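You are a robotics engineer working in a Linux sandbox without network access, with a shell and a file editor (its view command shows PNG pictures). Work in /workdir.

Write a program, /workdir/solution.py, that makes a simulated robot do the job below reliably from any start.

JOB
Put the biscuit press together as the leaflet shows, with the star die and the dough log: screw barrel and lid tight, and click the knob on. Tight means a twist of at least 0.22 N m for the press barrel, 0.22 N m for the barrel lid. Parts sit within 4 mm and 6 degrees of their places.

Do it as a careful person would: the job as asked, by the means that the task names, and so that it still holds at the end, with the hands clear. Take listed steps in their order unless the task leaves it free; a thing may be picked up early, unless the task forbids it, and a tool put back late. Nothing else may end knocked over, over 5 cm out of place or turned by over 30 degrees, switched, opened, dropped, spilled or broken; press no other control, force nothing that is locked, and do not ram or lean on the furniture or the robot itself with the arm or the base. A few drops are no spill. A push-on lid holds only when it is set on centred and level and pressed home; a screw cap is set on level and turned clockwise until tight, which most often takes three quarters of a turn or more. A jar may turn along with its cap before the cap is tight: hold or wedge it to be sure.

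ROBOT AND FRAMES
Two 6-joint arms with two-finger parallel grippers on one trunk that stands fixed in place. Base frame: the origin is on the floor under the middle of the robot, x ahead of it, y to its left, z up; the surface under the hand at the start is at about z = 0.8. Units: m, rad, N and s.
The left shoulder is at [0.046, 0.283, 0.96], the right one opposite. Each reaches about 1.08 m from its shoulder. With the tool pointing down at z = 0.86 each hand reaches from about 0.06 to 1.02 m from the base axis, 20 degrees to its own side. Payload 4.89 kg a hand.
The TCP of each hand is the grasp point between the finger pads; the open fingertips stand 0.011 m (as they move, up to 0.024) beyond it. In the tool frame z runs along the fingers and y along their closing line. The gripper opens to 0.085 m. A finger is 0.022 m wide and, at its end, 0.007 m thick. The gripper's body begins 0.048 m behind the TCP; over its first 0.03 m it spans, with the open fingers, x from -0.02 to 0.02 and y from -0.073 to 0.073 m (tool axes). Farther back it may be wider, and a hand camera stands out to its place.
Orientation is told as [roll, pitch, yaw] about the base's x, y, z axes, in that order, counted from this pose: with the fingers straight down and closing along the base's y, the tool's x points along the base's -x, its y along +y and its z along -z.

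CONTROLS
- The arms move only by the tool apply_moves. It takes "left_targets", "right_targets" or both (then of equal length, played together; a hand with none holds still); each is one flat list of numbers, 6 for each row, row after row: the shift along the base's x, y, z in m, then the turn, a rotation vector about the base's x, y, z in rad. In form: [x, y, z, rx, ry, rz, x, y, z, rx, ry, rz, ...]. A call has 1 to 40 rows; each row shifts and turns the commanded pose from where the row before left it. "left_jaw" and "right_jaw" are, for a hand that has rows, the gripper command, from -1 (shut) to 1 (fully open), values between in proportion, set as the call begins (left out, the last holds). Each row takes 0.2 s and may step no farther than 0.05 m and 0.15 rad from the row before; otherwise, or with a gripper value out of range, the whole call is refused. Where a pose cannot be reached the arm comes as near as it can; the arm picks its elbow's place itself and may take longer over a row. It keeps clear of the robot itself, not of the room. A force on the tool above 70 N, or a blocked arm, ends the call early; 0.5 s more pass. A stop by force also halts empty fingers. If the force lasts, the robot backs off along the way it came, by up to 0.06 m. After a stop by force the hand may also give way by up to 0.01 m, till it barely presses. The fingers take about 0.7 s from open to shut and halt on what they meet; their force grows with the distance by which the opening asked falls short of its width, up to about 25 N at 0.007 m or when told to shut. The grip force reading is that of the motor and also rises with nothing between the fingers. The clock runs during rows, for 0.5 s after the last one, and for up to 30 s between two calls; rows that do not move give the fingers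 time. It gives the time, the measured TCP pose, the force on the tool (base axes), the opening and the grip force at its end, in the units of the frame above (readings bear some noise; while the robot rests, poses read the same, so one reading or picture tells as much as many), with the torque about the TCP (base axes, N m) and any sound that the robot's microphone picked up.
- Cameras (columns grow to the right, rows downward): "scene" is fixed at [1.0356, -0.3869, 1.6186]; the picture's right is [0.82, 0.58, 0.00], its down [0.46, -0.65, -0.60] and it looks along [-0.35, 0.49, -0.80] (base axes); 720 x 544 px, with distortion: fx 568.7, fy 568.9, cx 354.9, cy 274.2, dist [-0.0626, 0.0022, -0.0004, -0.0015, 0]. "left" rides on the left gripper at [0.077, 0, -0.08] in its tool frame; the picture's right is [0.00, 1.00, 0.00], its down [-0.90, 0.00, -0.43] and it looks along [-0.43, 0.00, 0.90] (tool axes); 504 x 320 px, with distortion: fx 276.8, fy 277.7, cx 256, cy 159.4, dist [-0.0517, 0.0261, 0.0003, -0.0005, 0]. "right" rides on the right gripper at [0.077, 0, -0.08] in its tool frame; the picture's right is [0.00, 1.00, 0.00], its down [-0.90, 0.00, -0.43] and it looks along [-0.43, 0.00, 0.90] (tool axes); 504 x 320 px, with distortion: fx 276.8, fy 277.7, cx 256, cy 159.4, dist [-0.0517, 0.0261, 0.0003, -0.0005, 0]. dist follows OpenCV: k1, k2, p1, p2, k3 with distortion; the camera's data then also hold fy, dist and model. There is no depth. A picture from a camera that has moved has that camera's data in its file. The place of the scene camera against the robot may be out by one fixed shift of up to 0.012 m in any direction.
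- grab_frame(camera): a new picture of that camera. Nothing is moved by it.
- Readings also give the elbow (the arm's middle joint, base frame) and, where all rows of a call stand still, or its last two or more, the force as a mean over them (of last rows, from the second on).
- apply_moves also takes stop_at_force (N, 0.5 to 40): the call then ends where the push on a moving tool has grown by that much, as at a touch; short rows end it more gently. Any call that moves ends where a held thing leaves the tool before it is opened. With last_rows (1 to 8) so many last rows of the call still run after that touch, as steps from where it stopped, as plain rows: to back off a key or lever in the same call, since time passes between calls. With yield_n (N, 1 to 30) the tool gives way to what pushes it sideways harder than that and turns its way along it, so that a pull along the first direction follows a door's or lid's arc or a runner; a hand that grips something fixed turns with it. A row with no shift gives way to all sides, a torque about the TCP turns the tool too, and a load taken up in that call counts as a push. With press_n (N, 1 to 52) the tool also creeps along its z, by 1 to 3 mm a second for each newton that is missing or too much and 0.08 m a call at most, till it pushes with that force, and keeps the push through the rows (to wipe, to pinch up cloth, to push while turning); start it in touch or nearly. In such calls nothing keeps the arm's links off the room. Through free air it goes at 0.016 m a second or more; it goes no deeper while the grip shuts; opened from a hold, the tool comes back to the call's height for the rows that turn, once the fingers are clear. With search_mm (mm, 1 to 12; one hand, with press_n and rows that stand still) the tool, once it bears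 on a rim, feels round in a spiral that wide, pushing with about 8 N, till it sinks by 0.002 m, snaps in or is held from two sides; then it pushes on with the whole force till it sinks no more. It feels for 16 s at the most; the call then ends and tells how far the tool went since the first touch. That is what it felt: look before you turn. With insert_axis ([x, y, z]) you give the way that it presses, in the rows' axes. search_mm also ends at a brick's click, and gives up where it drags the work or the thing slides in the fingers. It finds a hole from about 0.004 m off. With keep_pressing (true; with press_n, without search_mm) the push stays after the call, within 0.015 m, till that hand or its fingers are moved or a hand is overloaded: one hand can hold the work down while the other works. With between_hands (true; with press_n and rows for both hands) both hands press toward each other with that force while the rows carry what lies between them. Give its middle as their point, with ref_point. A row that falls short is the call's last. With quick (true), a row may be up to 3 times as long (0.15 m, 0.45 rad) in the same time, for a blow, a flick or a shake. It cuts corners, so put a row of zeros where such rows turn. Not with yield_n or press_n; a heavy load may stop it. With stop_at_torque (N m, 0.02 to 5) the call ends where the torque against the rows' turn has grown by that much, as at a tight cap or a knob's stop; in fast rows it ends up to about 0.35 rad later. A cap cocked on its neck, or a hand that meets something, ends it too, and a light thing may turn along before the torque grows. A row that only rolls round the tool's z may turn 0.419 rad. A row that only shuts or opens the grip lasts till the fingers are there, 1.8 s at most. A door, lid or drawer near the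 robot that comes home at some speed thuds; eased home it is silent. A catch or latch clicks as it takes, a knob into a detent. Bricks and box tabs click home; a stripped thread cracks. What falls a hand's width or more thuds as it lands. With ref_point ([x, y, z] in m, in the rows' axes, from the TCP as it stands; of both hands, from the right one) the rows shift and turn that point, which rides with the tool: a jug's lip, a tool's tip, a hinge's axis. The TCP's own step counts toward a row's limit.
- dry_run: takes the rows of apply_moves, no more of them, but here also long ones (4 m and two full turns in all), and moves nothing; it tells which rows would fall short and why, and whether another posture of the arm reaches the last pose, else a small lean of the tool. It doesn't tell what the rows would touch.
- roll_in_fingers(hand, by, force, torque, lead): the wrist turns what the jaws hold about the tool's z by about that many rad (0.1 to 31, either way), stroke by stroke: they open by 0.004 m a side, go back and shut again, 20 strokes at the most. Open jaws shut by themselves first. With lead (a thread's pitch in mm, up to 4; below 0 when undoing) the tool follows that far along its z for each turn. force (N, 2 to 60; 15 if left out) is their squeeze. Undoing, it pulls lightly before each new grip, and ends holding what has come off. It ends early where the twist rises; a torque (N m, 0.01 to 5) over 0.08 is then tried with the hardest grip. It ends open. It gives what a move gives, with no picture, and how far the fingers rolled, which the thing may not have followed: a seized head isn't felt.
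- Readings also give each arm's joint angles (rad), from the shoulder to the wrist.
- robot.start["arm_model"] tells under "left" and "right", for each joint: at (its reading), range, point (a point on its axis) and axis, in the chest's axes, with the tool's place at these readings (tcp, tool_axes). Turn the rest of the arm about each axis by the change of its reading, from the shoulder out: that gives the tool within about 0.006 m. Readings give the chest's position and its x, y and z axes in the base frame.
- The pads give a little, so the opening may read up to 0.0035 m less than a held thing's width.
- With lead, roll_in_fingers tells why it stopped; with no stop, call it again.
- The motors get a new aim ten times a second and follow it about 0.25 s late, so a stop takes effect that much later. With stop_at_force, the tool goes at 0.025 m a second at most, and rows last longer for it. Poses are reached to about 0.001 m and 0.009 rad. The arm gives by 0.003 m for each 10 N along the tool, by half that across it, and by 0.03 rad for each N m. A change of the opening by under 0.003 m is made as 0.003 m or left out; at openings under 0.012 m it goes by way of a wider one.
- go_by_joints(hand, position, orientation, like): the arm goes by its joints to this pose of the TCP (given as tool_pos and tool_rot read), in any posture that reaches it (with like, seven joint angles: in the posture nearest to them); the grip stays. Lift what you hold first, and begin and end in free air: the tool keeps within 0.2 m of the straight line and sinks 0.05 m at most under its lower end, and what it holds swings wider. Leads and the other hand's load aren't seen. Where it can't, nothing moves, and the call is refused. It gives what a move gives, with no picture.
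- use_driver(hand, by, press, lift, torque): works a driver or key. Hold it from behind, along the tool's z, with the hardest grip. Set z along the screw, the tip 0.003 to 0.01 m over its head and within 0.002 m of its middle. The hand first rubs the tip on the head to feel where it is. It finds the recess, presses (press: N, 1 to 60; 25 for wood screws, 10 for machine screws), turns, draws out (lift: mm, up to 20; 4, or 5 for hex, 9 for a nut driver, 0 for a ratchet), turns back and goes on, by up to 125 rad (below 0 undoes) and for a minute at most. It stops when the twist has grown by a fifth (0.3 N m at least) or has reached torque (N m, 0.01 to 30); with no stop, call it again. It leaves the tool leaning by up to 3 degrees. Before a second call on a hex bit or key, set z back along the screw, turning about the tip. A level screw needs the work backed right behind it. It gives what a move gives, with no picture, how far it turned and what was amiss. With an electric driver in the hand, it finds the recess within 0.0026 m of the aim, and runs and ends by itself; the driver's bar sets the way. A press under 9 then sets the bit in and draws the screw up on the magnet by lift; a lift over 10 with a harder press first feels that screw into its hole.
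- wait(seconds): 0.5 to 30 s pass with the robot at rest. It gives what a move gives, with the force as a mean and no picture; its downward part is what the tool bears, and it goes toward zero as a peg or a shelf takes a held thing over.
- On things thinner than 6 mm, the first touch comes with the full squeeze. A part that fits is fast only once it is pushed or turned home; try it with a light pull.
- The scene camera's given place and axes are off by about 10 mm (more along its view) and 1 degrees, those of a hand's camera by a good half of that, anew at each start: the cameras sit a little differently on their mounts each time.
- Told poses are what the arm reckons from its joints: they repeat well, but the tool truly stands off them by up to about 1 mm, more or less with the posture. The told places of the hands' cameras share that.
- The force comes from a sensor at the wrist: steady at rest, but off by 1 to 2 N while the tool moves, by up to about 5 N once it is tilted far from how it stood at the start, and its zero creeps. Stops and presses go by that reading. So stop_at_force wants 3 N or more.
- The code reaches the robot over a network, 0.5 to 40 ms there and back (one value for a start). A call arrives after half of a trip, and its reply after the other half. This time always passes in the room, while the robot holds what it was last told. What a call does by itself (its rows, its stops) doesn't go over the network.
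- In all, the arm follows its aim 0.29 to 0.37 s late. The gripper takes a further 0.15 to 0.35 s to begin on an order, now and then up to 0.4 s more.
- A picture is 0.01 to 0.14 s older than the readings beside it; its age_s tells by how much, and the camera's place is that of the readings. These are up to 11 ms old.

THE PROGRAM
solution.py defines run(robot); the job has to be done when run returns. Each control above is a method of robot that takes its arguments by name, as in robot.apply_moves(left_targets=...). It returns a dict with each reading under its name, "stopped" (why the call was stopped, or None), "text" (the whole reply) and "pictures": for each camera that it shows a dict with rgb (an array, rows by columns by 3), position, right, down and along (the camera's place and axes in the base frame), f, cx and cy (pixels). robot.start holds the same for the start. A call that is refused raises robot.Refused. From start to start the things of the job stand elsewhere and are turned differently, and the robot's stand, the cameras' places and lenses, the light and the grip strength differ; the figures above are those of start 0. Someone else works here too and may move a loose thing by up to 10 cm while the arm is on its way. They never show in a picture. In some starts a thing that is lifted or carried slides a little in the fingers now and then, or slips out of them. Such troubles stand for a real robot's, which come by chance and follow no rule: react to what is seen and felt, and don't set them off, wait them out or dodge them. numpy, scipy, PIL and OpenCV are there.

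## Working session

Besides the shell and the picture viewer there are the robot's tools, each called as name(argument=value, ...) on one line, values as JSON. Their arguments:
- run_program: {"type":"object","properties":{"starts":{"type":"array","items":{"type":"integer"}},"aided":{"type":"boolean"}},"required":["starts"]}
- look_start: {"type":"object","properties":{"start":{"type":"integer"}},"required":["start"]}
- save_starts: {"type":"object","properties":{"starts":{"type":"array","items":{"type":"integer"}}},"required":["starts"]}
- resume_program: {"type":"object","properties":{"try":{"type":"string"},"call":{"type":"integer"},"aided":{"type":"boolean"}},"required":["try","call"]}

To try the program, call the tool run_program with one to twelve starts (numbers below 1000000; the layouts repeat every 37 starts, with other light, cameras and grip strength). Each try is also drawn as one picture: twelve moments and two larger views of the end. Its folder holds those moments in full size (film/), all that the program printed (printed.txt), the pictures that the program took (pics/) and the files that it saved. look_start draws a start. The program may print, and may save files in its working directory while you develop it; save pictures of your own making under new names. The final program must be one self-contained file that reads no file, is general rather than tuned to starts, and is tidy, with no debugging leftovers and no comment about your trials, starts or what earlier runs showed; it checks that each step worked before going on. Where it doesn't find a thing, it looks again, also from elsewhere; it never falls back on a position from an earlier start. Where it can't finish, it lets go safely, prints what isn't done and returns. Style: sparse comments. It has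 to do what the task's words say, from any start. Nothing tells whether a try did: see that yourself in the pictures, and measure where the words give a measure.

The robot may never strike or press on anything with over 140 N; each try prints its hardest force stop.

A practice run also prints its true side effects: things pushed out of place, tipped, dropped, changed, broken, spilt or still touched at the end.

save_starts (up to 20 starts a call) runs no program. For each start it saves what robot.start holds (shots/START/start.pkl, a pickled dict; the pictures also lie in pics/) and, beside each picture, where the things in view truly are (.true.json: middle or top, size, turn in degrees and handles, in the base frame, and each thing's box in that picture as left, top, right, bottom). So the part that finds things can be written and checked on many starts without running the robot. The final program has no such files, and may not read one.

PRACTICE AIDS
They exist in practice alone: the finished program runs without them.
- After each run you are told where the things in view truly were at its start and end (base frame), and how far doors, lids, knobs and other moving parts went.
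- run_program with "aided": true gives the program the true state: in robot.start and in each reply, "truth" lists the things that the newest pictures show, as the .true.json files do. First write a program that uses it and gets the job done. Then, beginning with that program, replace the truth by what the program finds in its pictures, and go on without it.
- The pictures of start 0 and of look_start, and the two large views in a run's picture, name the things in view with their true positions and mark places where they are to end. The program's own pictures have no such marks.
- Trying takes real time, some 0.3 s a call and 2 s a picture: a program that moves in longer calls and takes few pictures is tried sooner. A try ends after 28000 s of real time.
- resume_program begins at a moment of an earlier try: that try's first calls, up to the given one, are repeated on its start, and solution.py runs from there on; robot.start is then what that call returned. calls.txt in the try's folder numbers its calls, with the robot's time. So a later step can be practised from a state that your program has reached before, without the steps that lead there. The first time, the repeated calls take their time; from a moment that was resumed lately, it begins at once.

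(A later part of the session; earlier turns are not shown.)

run_program(starts=[2,31,8,14], aided=true)

```text
start 2: the program ran to its end; ended at 1262 s after 468 calls; force stops 0; side effects: none; picture: runs/020_start2/film.png
truly, at the start (base frame, m): biscuit press stand middle [0.71, 0.12, 0.849], turned 90.0 degrees; star die middle [0.794, -0.106, 0.816], turned -107.0 degrees; chilled dough log middle [0.875, -0.078, 0.837], turned 71.0 degrees; press piston middle [0.74, 0.305, 0.849], turned 90.0 degrees; stop collar middle [0.869, -0.003, 0.82], turned 149.0 degrees; press barrel middle [0.647, 0.274, 0.842], turned -50.0 degrees; barrel lid middle [0.823, 0.32, 0.82], turned 65.0 degrees; press knob middle [0.854, 0.199, 0.826], turned 4.0 degrees; weighing scale middle [0.562, -0.3, 0.858], turned -90.0 degrees; flower die middle [0.655, -0.06, 0.818], turned 90.0 degrees; scale tare key middle [0.434, -0.34, 0.865], slid to -0.0 (shut 0.0, open 0.002); press leaflet middle [0.475, 0.11, 0.933], turned 90.0 degrees; scale power key middle [0.434, -0.391, 0.865], slid to -0.0 (shut 0.0, open 0.002); dough block middle [0.43, 0.392, 0.811]; dough block middle [0.525, 0.409, 0.811]; rough dough lump middle [0.43, 0.475, 0.814]
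truly, at the end (base frame, m): biscuit press stand middle [0.711, 0.119, 0.849], turned 88.0 degrees; press piston middle [0.712, 0.119, 0.983], turned 67.0 degrees; stop collar middle [0.712, 0.119, 0.976], turned 149.0 degrees; press barrel middle [0.711, 0.119, 0.918], turned 58.0 degrees; barrel lid middle [0.711, 0.119, 0.959], turned 55.0 degrees; press knob middle [0.712, 0.119, 1.024], turned -10.0 degrees; scale power key middle [0.434, -0.391, 0.865], slid to -0.0 (shut 0.0, open 0.002); scale tare key middle [0.434, -0.34, 0.865], slid to -0.0 (shut 0.0, open 0.002); rough dough lump middle [0.43, 0.475, 0.814]; dough block middle [0.43, 0.392, 0.811]; dough ball middle [0.447, 0.559, 0.819]
truly, parts that move: scale tare key slides from 0 (shut) to 2 (open) mm: -0 at the start, -0 to -0 on the way, -0 at the end; scale power key slides from 0 (shut) to 2 (open) mm: -0 at the start, -0 to -0 on the way, -0 at the end
The press is put together.

start 31: the program ran to its end; ended at 2396 s after 837 calls; force stops 0; side effects: none; picture: runs/020_start31/film.png
truly, at the start (base frame, m): biscuit press stand middle [0.71, -0.08, 0.849], turned 90.0 degrees; star die middle [0.735, -0.26, 0.818], turned 90.0 degrees; chilled dough log middle [0.826, -0.341, 0.819], turned -179.0 degrees; press piston middle [0.815, 0.194, 0.837], turned 142.0 degrees; stop collar middle [0.814, -0.115, 0.82], turned -134.0 degrees; press barrel middle [0.656, 0.123, 0.842], turned -22.0 degrees; barrel lid middle [0.767, 0.116, 0.82], turned -174.0 degrees; press knob middle [0.868, 0.086, 0.826], turned 0.0 degrees; press leaflet middle [0.475, -0.09, 0.933], turned 90.0 degrees; dough block middle [0.525, 0.209, 0.811]; dough block middle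 [0.429, 0.192, 0.811]; rough dough lump middle [0.43, 0.275, 0.814]; dough ball middle [0.628, 0.293, 0.817]; dough ball middle [0.529, 0.353, 0.819]; flower die middle [0.655, -0.26, 0.818], turned 90.0 degrees; dough ball middle [0.447, 0.359, 0.819]
truly, at the end (base frame, m): biscuit press stand middle [0.71, -0.08, 0.849], turned 89.0 degrees; press piston middle [0.71, -0.08, 0.983], turned 117.0 degrees; stop collar middle [0.71, -0.08, 0.976], turned -139.0 degrees; press barrel middle [0.71, -0.08, 0.918], turned 40.0 degrees; barrel lid middle [0.71, -0.08, 0.959], turned 174.0 degrees; press knob middle [0.71, -0.08, 1.024], turned -9.0 degrees; scale tare key middle [0.434, -0.54, 0.865], slid to -0.0 (shut 0.0, open 0.002); scale power key middle [0.434, -0.591, 0.865], slid to -0.0 (shut 0.0, open 0.002); dough ball middle [0.435, 0.43, 0.818]; dough ball middle [0.447, 0.359, 0.819]; weighing scale middle [0.562, -0.5, 0.858], turned -90.0 degrees; dough ball middle [0.506, 0.417, 0.818]
truly, parts that move: scale tare key slides from 0 (shut) to 2 (open) mm: -0 at the start, -0 to -0 on the way, -0 at the end; scale power key slides from 0 (shut) to 2 (open) mm: -0 at the start, -0 to -0 on the way, -0 at the end
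Looking again: the log is not in its place
Looking again: the log is not to be seen
Looking again: the log is not to be seen
Looking again: the log is not to be seen
The press is put together.

start 8: the program ran to its end; ended at 1412 s after 463 calls; force stops 0; side effects: bp dough broken; picture: runs/020_start8/film.png
truly, at the start (base frame, m): biscuit press stand middle [0.715, -0.078, 0.849], turned 91.0 degrees; star die middle [0.83, -0.293, 0.818], turned 95.0 degrees; chilled dough log middle [0.624, -0.101, 0.837], turned 97.0 degrees; press piston middle [0.735, 0.204, 0.813], turned 175.0 degrees; stop collar middle [0.85, -0.14, 0.82], turned -7.0 degrees; press barrel middle [0.63, 0.104, 0.842], turned -71.0 degrees; barrel lid middle [0.735, 0.063, 0.82], turned 31.0 degrees; press knob middle [0.904, 0.157, 0.814], turned 117.0 degrees; flower die middle [0.664, -0.259, 0.818], turned 91.0 degrees; weighing scale middle [0.562, -0.5, 0.858], turned -90.0 degrees; press leaflet middle [0.475, -0.09, 0.933], turned 90.0 degrees; ribbon die middle [0.808, -0.191, 0.818], turned 91.0 degrees; dough block middle [0.525, 0.209, 0.811]; small blue board middle [0.745, -0.077, 0.806], turned 91.0 degrees; dough block middle [0.429, 0.192, 0.811]; dough ball middle [0.628, 0.293, 0.817]
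truly, at the end (base frame, m): biscuit press stand middle [0.715, -0.078, 0.849], turned 91.0 degrees; chilled dough log middle [0.715, -0.078, 0.921], turned 31.0 degrees; press piston middle [0.735, 0.204, 0.813], turned 175.0 degrees; stop collar middle [0.85, -0.14, 0.82], turned -7.0 degrees; press barrel middle [0.715, -0.078, 0.918], turned -94.0 degrees; barrel lid middle [0.735, 0.063, 0.82], turned 31.0 degrees; press knob middle [0.904, 0.157, 0.814], turned 117.0 degrees; scale tare key middle [0.434, -0.54, 0.865], slid to -0.0 (shut 0.0, open 0.002); scale power key middle [0.434, -0.591, 0.865], slid to -0.0 (shut 0.0, open 0.002); dough ball middle [0.447, 0.359, 0.819]; weighing scale middle [0.562, -0.5, 0.858], turned -90.0 degrees; dough ball middle [0.506, 0.417, 0.818]
truly, parts that move: scale tare key slides from 0 (shut) to 2 (open) mm: -0 at the start, -0 to -0 on the way, -0 at the end; scale power key slides from 0 (shut) to 2 (open) mm: -0 at the start, -0 to -0 on the way, -0 at the end
Looking again: neither hand can get at the piston
Looking again: neither hand can get at the piston
Looking again: neither hand can get at the piston
Looking again: neither hand can get at the piston
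Looking again: neither hand can get at the piston
Not done: piston, lid, collar, knob

start 14: the program ran to its end; ended at 1599 s after 571 calls; force stops 0; side effects: none; picture: runs/020_start14/film.png
truly, at the start (base frame, m): biscuit press stand middle [0.76, 0.02, 0.849], turned 90.0 degrees; star die middle [0.816, -0.167, 0.818], turned -36.0 degrees; chilled dough log middle [0.745, -0.09, 0.837], turned 90.0 degrees; press piston middle [0.731, 0.193, 0.849], turned 66.0 degrees; stop collar middle [0.632, -0.015, 0.811], turned -92.0 degrees; press barrel middle [0.881, 0.234, 0.839], turned 46.0 degrees; barrel lid middle [0.835, 0.13, 0.82], turned 90.0 degrees; press knob middle [0.953, 0.193, 0.814], turned 170.0 degrees; flower die middle [0.705, -0.16, 0.818], turned 90.0 degrees; press leaflet middle [0.525, 0.01, 0.933], turned 90.0 degrees; dough block middle [0.575, 0.309, 0.811]; dough block middle [0.479, 0.292, 0.811]; weighing scale middle [0.612, -0.4, 0.858], turned -90.0 degrees; rough dough lump middle [0.48, 0.375, 0.814]; dough ball middle [0.678, 0.393, 0.817]; dough ball middle [0.753, 0.305, 0.82]
truly, at the end (base frame, m): biscuit press stand middle [0.76, 0.02, 0.849], turned 88.0 degrees; press piston middle [0.761, 0.02, 0.983], turned 51.0 degrees; stop collar middle [0.761, 0.02, 0.976], turned -140.0 degrees; press barrel middle [0.76, 0.02, 0.918], turned 56.0 degrees; barrel lid middle [0.76, 0.02, 0.959], turned 32.0 degrees; press knob middle [0.761, 0.02, 1.024], turned 156.0 degrees; scale tare key middle [0.484, -0.44, 0.865], slid to -0.0 (shut 0.0, open 0.002); scale power key middle [0.484, -0.491, 0.865], slid to -0.0 (shut 0.0, open 0.002); dough ball middle [0.497, 0.459, 0.819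]; dough ball middle [0.485, 0.53, 0.818]
truly, parts that move: scale tare key slides from 0 (shut) to 2 (open) mm: -0 at the start, -0 to -0 on the way, -0 at the end; scale power key slides from 0 (shut) to 2 (open) mm: -0 at the start, -0 to -0 on the way, -0 at the end
Looking again: the barrel has slipped out of the fingers
The press is put together.
```

```bash
cd /workdir; ls; ls runs | tail -20; wc -l src/*.py dev/*.py
```

```text
dev
pics
runs
shots
solution.py
src
start0
view
014_start24
014_start3
014_start31
014_start34
014_start8
015_start0
016_start16
016_start2
016_start22
016_start31
017_start2
018_start16
018_start2
018_start22
018_start31
019_start31
020_start14
020_start2
020_start31
020_start8
    79 src/00_head.py
   123 src/10_arm.py
   119 src/20_shapes.py
   160 src/30_view.py
    87 src/40_fit.py
   165 src/45_find.py
   222 src/50_motion.py
   165 src/60_grasp.py
   320 src/70_job.py
   215 src/80_finish.py
     6 dev/build.py
    27 dev/col.py
    17 dev/col2.py
    49 dev/collect.py
    32 dev/data.py
    71 dev/dims.py
    83 dev/hooks.py
    11 dev/kin.py
    36 dev/lib.py
     3 dev/load.py
     9 dev/pics.py
    10 dev/rec.py
    16 dev/run.py
    10 dev/sheet.py
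     7 dev/sheet2.py
     4 dev/sub.py
    10 dev/t1.py
    10 dev/t2.py
    34 dev/t3.py
     9 dev/t4.py
    21 dev/t_kin.py
    11 dev/tab.py
    19 dev/x_jaw.py
    24 dev/x_settle.py
  2184 total
```

```bash
cd /workdir; cat src/00_head.py src/10_arm.py src/20_shapes.py
```

```text
"""Assembles the biscuit press: die, barrel, dough log, piston, lid, collar, knob."""
from dataclasses import dataclass
from functools import cache
from itertools import product

import cv2
import numpy as np
from scipy import ndimage
from scipy.spatial.transform import Rotation

X, Y, Z = np.eye(3)
TOOL_DOWN = np.diag([-1.0, 1.0, -1.0])
TABLE = 0.8
MM = 0.001


class Trouble(Exception):
    """A step went wrong in a way that a new look and another try may mend."""


class Moved(Trouble):
    """A part is not where it was last seen."""


def unit(v):
    v = np.asarray(v, float)
    return v / np.maximum(np.linalg.norm(v, axis=-1, keepdims=True), 1e-12)


def spin(rotvec):
    return Rotation.from_rotvec(rotvec).as_matrix()


def frame(rot=np.eye(3), pos=(0, 0, 0)):
    rot, pos = np.asarray(rot), np.asarray(pos)
    pose = np.zeros(np.broadcast_shapes(rot.shape[:-2], pos.shape[:-1]) + (4, 4))
    pose[..., :3, :3], pose[..., :3, 3], pose[..., 3, 3] = rot, pos, 1
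    return pose


def inv(pose):
    return np.linalg.inv(pose)


def carry(pose, points):
    return points @ np.swapaxes(pose[..., :3, :3], -1, -2) + pose[..., None, :3, 3]


def shifted(pose, offset):
    return frame(pos=offset) @ pose


def nudged(pose, step):
    """The pose after a shift and a turn about its own origin, both in base axes."""
    return frame(spin(step[3:]) @ pose[:3, :3], pose[:3, 3] + step[:3])


def difference(a, b):
    turn = Rotation.from_matrix(b[:3, :3] @ a[:3, :3].T).as_rotvec()
    return np.r_[b[:3, 3] - a[:3, 3], turn]


def angle(a, b):
    return np.arccos(np.clip(np.sum(unit(a) * unit(b), -1), -1, 1))


def heading(yaw):
    return np.stack([np.cos(yaw), np.sin(yaw), np.zeros_like(yaw)], -1)


def turn_between(a, b):
    axis = np.cross(a, b)
    if np.linalg.norm(axis) < 1e-9:
        axis = np.cross(a, X if abs(a[0]) < 0.9 else Y)
    return spin(unit(axis) * angle(a, b))


def along(axis, pos):
    return frame(turn_between(Z, unit(axis)), pos)


# ---------------------------------------------------------------- the robot's body

OPEN = 0.085
CAMERA_AT = np.array([0.077, 0.0, -0.08])
CAMERA_MOUNT = frame(np.array([[0, 1, 0], [-0.903, 0, -0.43], [-0.43, 0, 0.903]]).T, CAMERA_AT)


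def tip_reach(gap):
    """How far the fingertips stand beyond the TCP; the linkage swings them forward as they shut."""
    return np.sqrt(0.0575 ** 2 - (0.037 - (OPEN - gap) / 2) ** 2) - 0.0335


def beads(a, b, radius, count):
    points = np.linspace(a, b, count)
    return np.concatenate([points, np.full(points.shape[:-1] + (1,), radius)], -1)


def finger_spheres(gap):
    tip, side = tip_reach(gap), gap / 2
    spheres = [beads((x, side + y, tip - MM), (x, side + y + lean, tip - 0.036), MM, 6)
               for x in (-0.01, -0.005, 0, 0.005, 0.01) for y, lean in ((MM, 0), (0.0065, 0.004))]
    spheres += [beads((x, side + 0.011, tip - 0.01), (x, side + 0.012, tip - 0.03), 2 * MM, 3) for x in (-0.005, 0.005)]
    knuckle = (side + 0.025, tip - 0.051)
    driver = (0.062 - (OPEN - gap) * 0.06, -0.089 + (OPEN - gap) * 0.28)
    for x in (-1, 1):
        spheres += [beads((x * 0.008, side + 0.01, tip - 0.04), (x * 0.008, *knuckle), 0.006, 3),
                    beads((x * 0.007, *knuckle), (x * 0.007, *driver), 0.007, 5),
                    beads((x * 0.015, side + 0.007, tip - 0.046), (x * 0.015, 0.013, -0.077), 0.005, 5)]
    spheres = np.concatenate(spheres)
    return np.concatenate([spheres, spheres * (1, -1, 1, 1)])


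def hand_spheres(gap):
    camera = carry(CAMERA_MOUNT, np.array(list(product((-0.009, 0.009), (-0.007, 0.007), (-0.012,)))))
    return np.concatenate([
        finger_spheres(gap),
        beads((0, -0.01, -0.068), (0, 0.01, -0.068), 0.021, 3),
        beads((0, -0.022, -0.09), (0, 0.022, -0.09), 0.026, 2),
        beads((0, 0, -0.115), (0, 0, -0.265), 0.043, 6),
        beads((-0.046, -0.009, -0.085), (-0.046, -0.009, -0.112), 0.018, 2),
        beads((-0.046, 0.009, -0.085), (-0.046, 0.009, -0.112), 0.018, 2),
        beads((0.04, 0, -0.12), (0.07, 0, -0.105), 0.014, 3),
        np.c_[camera, np.full(4, 0.016)]])


HAND_BULK = np.r_[beads((0, 0, -0.07), (0, 0, -0.265), 0.05, 6), beads((0, -0.035, -0.02), (0, 0.035, -0.02), 0.035, 2),
                  beads((-0.045, 0, -0.1), (0.08, 0, -0.09), 0.028, 2)]
OWN_FAR_LINKS = 15


def carry_spheres(pose, spheres):
    centres = carry(pose, spheres[:, :3])
    return np.concatenate([centres, np.broadcast_to(spheres[:, 3:], centres.shape[:-1] + (1,))], -1)


def apart(a, b):
    """The least distance between two sets of spheres."""
    a, b = np.float32(a), np.float32(b)
    squares = (np.sum(a[..., :, None, :3] ** 2, -1) + np.sum(b[..., None, :, :3] ** 2, -1)
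               - 2 * a[..., :3] @ np.swapaxes(b[..., :3], -1, -2))
    return ((np.sqrt(np.abs(squares)) - b[..., None, :, 3]).min(-1) - a[..., 3]).min(-1)


class Linkage:
    """Closed-form kinematics of one arm, elbow up and wrist as at the start."""

    def __init__(self, model, chest, sign):
        points, across = np.array(model["point"]), np.array(model["axis"][1])
        self.sign = sign
        self.base = points[0] + chest
        self.upper = np.linalg.norm(np.cross(points[3] - points[1], across))
        self.fore = np.linalg.norm(points[4] - points[3])
        self.wrist = abs((points[6] - points[5]) @ model["axis"][5])
        self.offset = (points[6] - points[0]) @ across
        self.hand = (np.array(model["tcp"]) - points[5]) @ model["tool_axes"][2]
        self.low, self.high = np.delete(model["range"], 2, 0).T + [[0.06], [-0.06]]
        self.low[2], self.low[4], self.high[4] = 0.14, 0.1, 2.65

    def solve(self, pose):
        """Joint angles for tool poses, NaN where there are none."""
        tool_x, tool_z = pose[..., :3, 0], pose[..., :3, 2]
        centre = pose[..., :3, 3] - self.hand * tool_z - self.base
        with np.errstate(invalid="ignore"):
            pan = (np.arctan2(centre[..., 1], centre[..., 0])
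                   - np.arcsin(self.offset / np.hypot(centre[..., 0], centre[..., 1])))
            out, side = heading(pan), heading(pan + np.pi / 2)
            pitch = np.arctan2(-np.sum(tool_z * out, -1), -tool_z[..., 2])
            r = np.sum(centre * out, -1) - self.wrist * np.cos(pitch)
            h = centre[..., 2] + self.wrist * np.sin(pitch)
            elbow = np.arccos((r * r + h * h - self.upper ** 2 - self.fore ** 2) / (2 * self.upper * self.fore))
            lift = np.arctan2(r, h) - np.arctan2(self.fore * np.sin(elbow), self.upper + self.fore * np.cos(elbow))
            back = np.sin(pitch)[..., None] * Z - np.cos(pitch)[..., None] * out
            roll = np.arctan2(np.sum(np.cross(back, tool_x) * tool_z, -1), np.sum(back * tool_x, -1))
            q = np.stack([self.sign * pan, lift, elbow, lift + elbow - pitch,
                          angle(tool_z, self.sign * side), self.sign * roll], -1)
            return np.where(np.all((q > self.low) & (q < self.high), -1)[..., None], q, np.nan)

    def chain(self, q):
        pan, lift, elbow, wrist, bend, roll = (q[..., i, None] for i in range(6))
        out, side = heading(self.sign * pan[..., 0]), heading(self.sign * pan[..., 0] + np.pi / 2)
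        pitch = lift + elbow - wrist
        ahead = np.cos(pitch) * out - np.sin(pitch) * Z
        tool_z = self.sign * side * np.cos(bend) - (np.sin(pitch) * out + np.cos(pitch) * Z) * np.sin(bend)
        tool_x = -ahead * np.cos(roll) - np.cross(tool_z, ahead) * np.sin(self.sign * roll)
        first = self.base + self.upper * (np.sin(lift) * out + np.cos(lift) * Z)
        second = first + self.fore * (np.sin(lift + elbow) * out + np.cos(lift + elbow) * Z)
        tcp = second + self.offset * side + self.wrist * ahead + self.hand * tool_z
        pose = frame(np.stack([tool_x, np.cross(tool_z, tool_x), tool_z], -1), tcp)
        return pose, first, second, self.offset * side, ahead

    def pose(self, q):
        return self.chain(q)[0]

    def spheres(self, q):
        _, elbow, wrist, offset, ahead = self.chain(q)
        links = [beads(self.base + offset, elbow + offset, 0.058, 6),
                 beads(elbow + offset, elbow, 0.068, 3),
                 beads(elbow, wrist, 0.046, 9),
                 beads(wrist - 0.2 * offset, wrist + offset, 0.045, 5),
                 beads(wrist + offset - 0.03 * ahead, wrist + offset + self.wrist * ahead, 0.045, 4)]
        return np.moveaxis(np.concatenate(links), 0, -2)


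# ---------------------------------------------------------------- the things

class Piece:
    """A solid lofted through rings of corners, with samples along all its edges."""

    def __init__(self, rings, spacing):
        beside, above = np.roll(rings, -1, 1), np.roll(rings, -1, 0)
        faces = unit(np.cross(np.roll(beside, -1, 0) - rings, above - beside))
        start, run, one, other = (np.stack(pair).reshape(-1, 3) for pair in (
            (rings, rings), (beside - rings, above - rings),
            (faces, faces), (np.roll(faces, 1, 0), np.roll(faces, 1, 1))))
        length = np.linalg.norm(run, axis=1)
        counts = np.ceil(length / spacing).astype(int)
        edge = np.repeat(np.arange(len(counts)), counts)
        share = (np.concatenate([np.arange(n) for n in counts]) + 0.5) / counts[edge]
        self.samples = np.stack([start[edge] + share[:, None] * run[edge], unit(run)[edge], one[edge], other[edge]], 1)
        self.corners = rings.reshape(-1, 3)


class Block(Piece):
    def __init__(self, size, centre, lean=0.0):
        self.half, self.place = np.array(size) * MM / 2, frame(spin(Y * lean), np.array(centre) * MM)
        square = np.array([(1, 1), (-1, 1), (-1, -1), (1, -1)])
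        rings = np.array([np.c_[square * scale, np.full(4, z)] for scale, z in ((0, -1), (1, -1), (1, 1), (0, 1))])
        super().__init__(carry(self.place, rings * self.half), max(0.003, self.half.max() * 0.042))

    def distance(self, points):
        beyond = np.abs((points - self.place[:3, 3]) @ self.place[:3, :3]) - self.half
        return np.linalg.norm(np.maximum(beyond, 0), axis=-1) + np.minimum(beyond.max(-1), 0)


class Turned(Piece):
    """A body of revolution; its profile is (radius, height) in mm, anticlockwise."""
    CELL, MARGIN = 0.25, 40

    def __init__(self, profile, x=0.0):
        profile = np.array(profile, float)
        self.place = X * x * MM
        around = heading(np.linspace(0, 2 * np.pi, int(np.clip(profile[:, 0].max() / 2, 5, 14)) * 4, endpoint=False))
        super().__init__((profile[:, :1, None] * around + profile[:, 1:, None] * Z) * MM + self.place, 0.004)
        self.origin = np.array([0, profile[:, 1].min() - self.MARGIN])
        solid = np.zeros(((profile.max(0) + self.MARGIN - self.origin) / self.CELL).astype(int), np.uint8)
        cv2.fillPoly(solid, [np.round((profile - self.origin) / self.CELL).astype(np.int32)[:, ::-1].copy()], 1)
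        self.table = (ndimage.distance_transform_edt(1 - solid) - ndimage.distance_transform_edt(solid)) * self.CELL

    def distance(self, points):
        r = np.hypot(points[..., 0] - self.place[0], points[..., 1]) / (MM * self.CELL)
        z = (points[..., 2] / MM - self.origin[1]) / self.CELL
        i, j = np.clip(r, 0, self.table.shape[0] - 1), np.clip(z, 0, self.table.shape[1] - 1)
        return (self.table[(i + 0.5).astype(int), (j + 0.5).astype(int)] + np.hypot(r - i, z - j) * self.CELL) * MM


class Shape:
    def __init__(self, colour, *pieces):
        self.colour, self.pieces = colour, pieces
        self.samples = np.concatenate([p.samples for p in pieces])
        self.crease = np.sum(self.samples[:, 2] * self.samples[:, 3], 1) < 0.6
        self.corners = np.concatenate([p.corners for p in pieces])
        self.low, self.high = self.corners.min(0), self.corners.max(0)
        self.middle = (self.low + self.high) / 2
        self.radius, self.height = self.high[0], self.high[2]
        self.reach = np.linalg.norm(self.corners - self.middle, axis=1).max()

    def distance(self, points):
        return np.min([p.distance(points) for p in self.pieces], 0)


def tube(inner, outer, bottom, top):
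    return [(inner, bottom), (outer, bottom), (outer, top), (inner, top)]


SHAPES = {
    "board": Shape("blue", Block((280, 440, 12), (0, 0, 6))),
    "leaflet": Shape("grey", Block((3, 421, 302), (-75.8, 0, 135.3), lean=-0.526)),
    "stand": Shape("red", Block((129.4, 109.4, 12.6), (0, 0, 6.3)),
                   *(Block((29.6, 23.2, 7), (x, 0, 57.2)) for x in (-46.8, 46.8)),
                   *(Turned(tube(0, 5.4, 12.6, 64.7), x) for x in (-52.3, 52.3)),
                   Turned(tube(18.7, 33.9, 53.7, 60.7)),
                   Turned([(17.7, 60.7), (26.5, 60.7), (26.5, 74.5), (24.2, 74.5), (24.2, 72.1), (17.7, 72.1)])),
    "die": Shape("yellow", Turned(tube(0, 22.6, 0, 11.6))),
    "flower die": Shape("green", Turned(tube(0, 22.6, 0, 11.8))),
    "ribbon die": Shape("white", Turned(tube(0, 22.9, 0, 11.6))),
    "barrel": Shape("grey", Turned([(28.4, 0), (32.1, 0), (32.1, 25.8), (24.5, 26.2), (24.5, 87.8), (21.1, 87.8),
                                    (21.1, 22), (28.4, 22)])),
    "log": Shape("tan", Turned([(0, 0), (17.5, 0), (19.5, 2), (19.5, 48.4), (17.5, 50.4), (0, 50.4)])),
    "piston": Shape("white", Turned(tube(0, 20.3, 0, 11.3)), Turned(tube(0, 4.8, 11.3, 74))),
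    "lid": Shape("black", Turned([(25.5, 0), (29, 0), (29, 16.4), (5.6, 16.4), (5.6, 11), (25.5, 11)])),
    "collar": Shape("yellow", Turned(tube(5.6, 12, 0, 15.8))),
    "knob": Shape("black", Turned([(5.5, 0), (10.7, 0), (10.7, 15), (18.8, 15.8), (18.8, 24.7), (13, 27.8), (6, 29.2),
                                   (0, 29.6), (0, 11), (5.5, 11)])),
}


@dataclass(eq=False)
class Thing:
    name: str
    pose: np.ndarray
    score: float = 0.0

    @property
    def shape(self):
        return SHAPES[self.name]

    @property
    def axis(self):
        return self.pose[:3, 2]

    @property
    def foot(self):
        return self.pose[:3, 3]

    @property
    def middle(self):
        return self.foot + self.pose[:3, :3] @ self.shape.middle

    def distance(self, points):
        return self.shape.distance((points - self.foot) @ self.pose[:3, :3])
```

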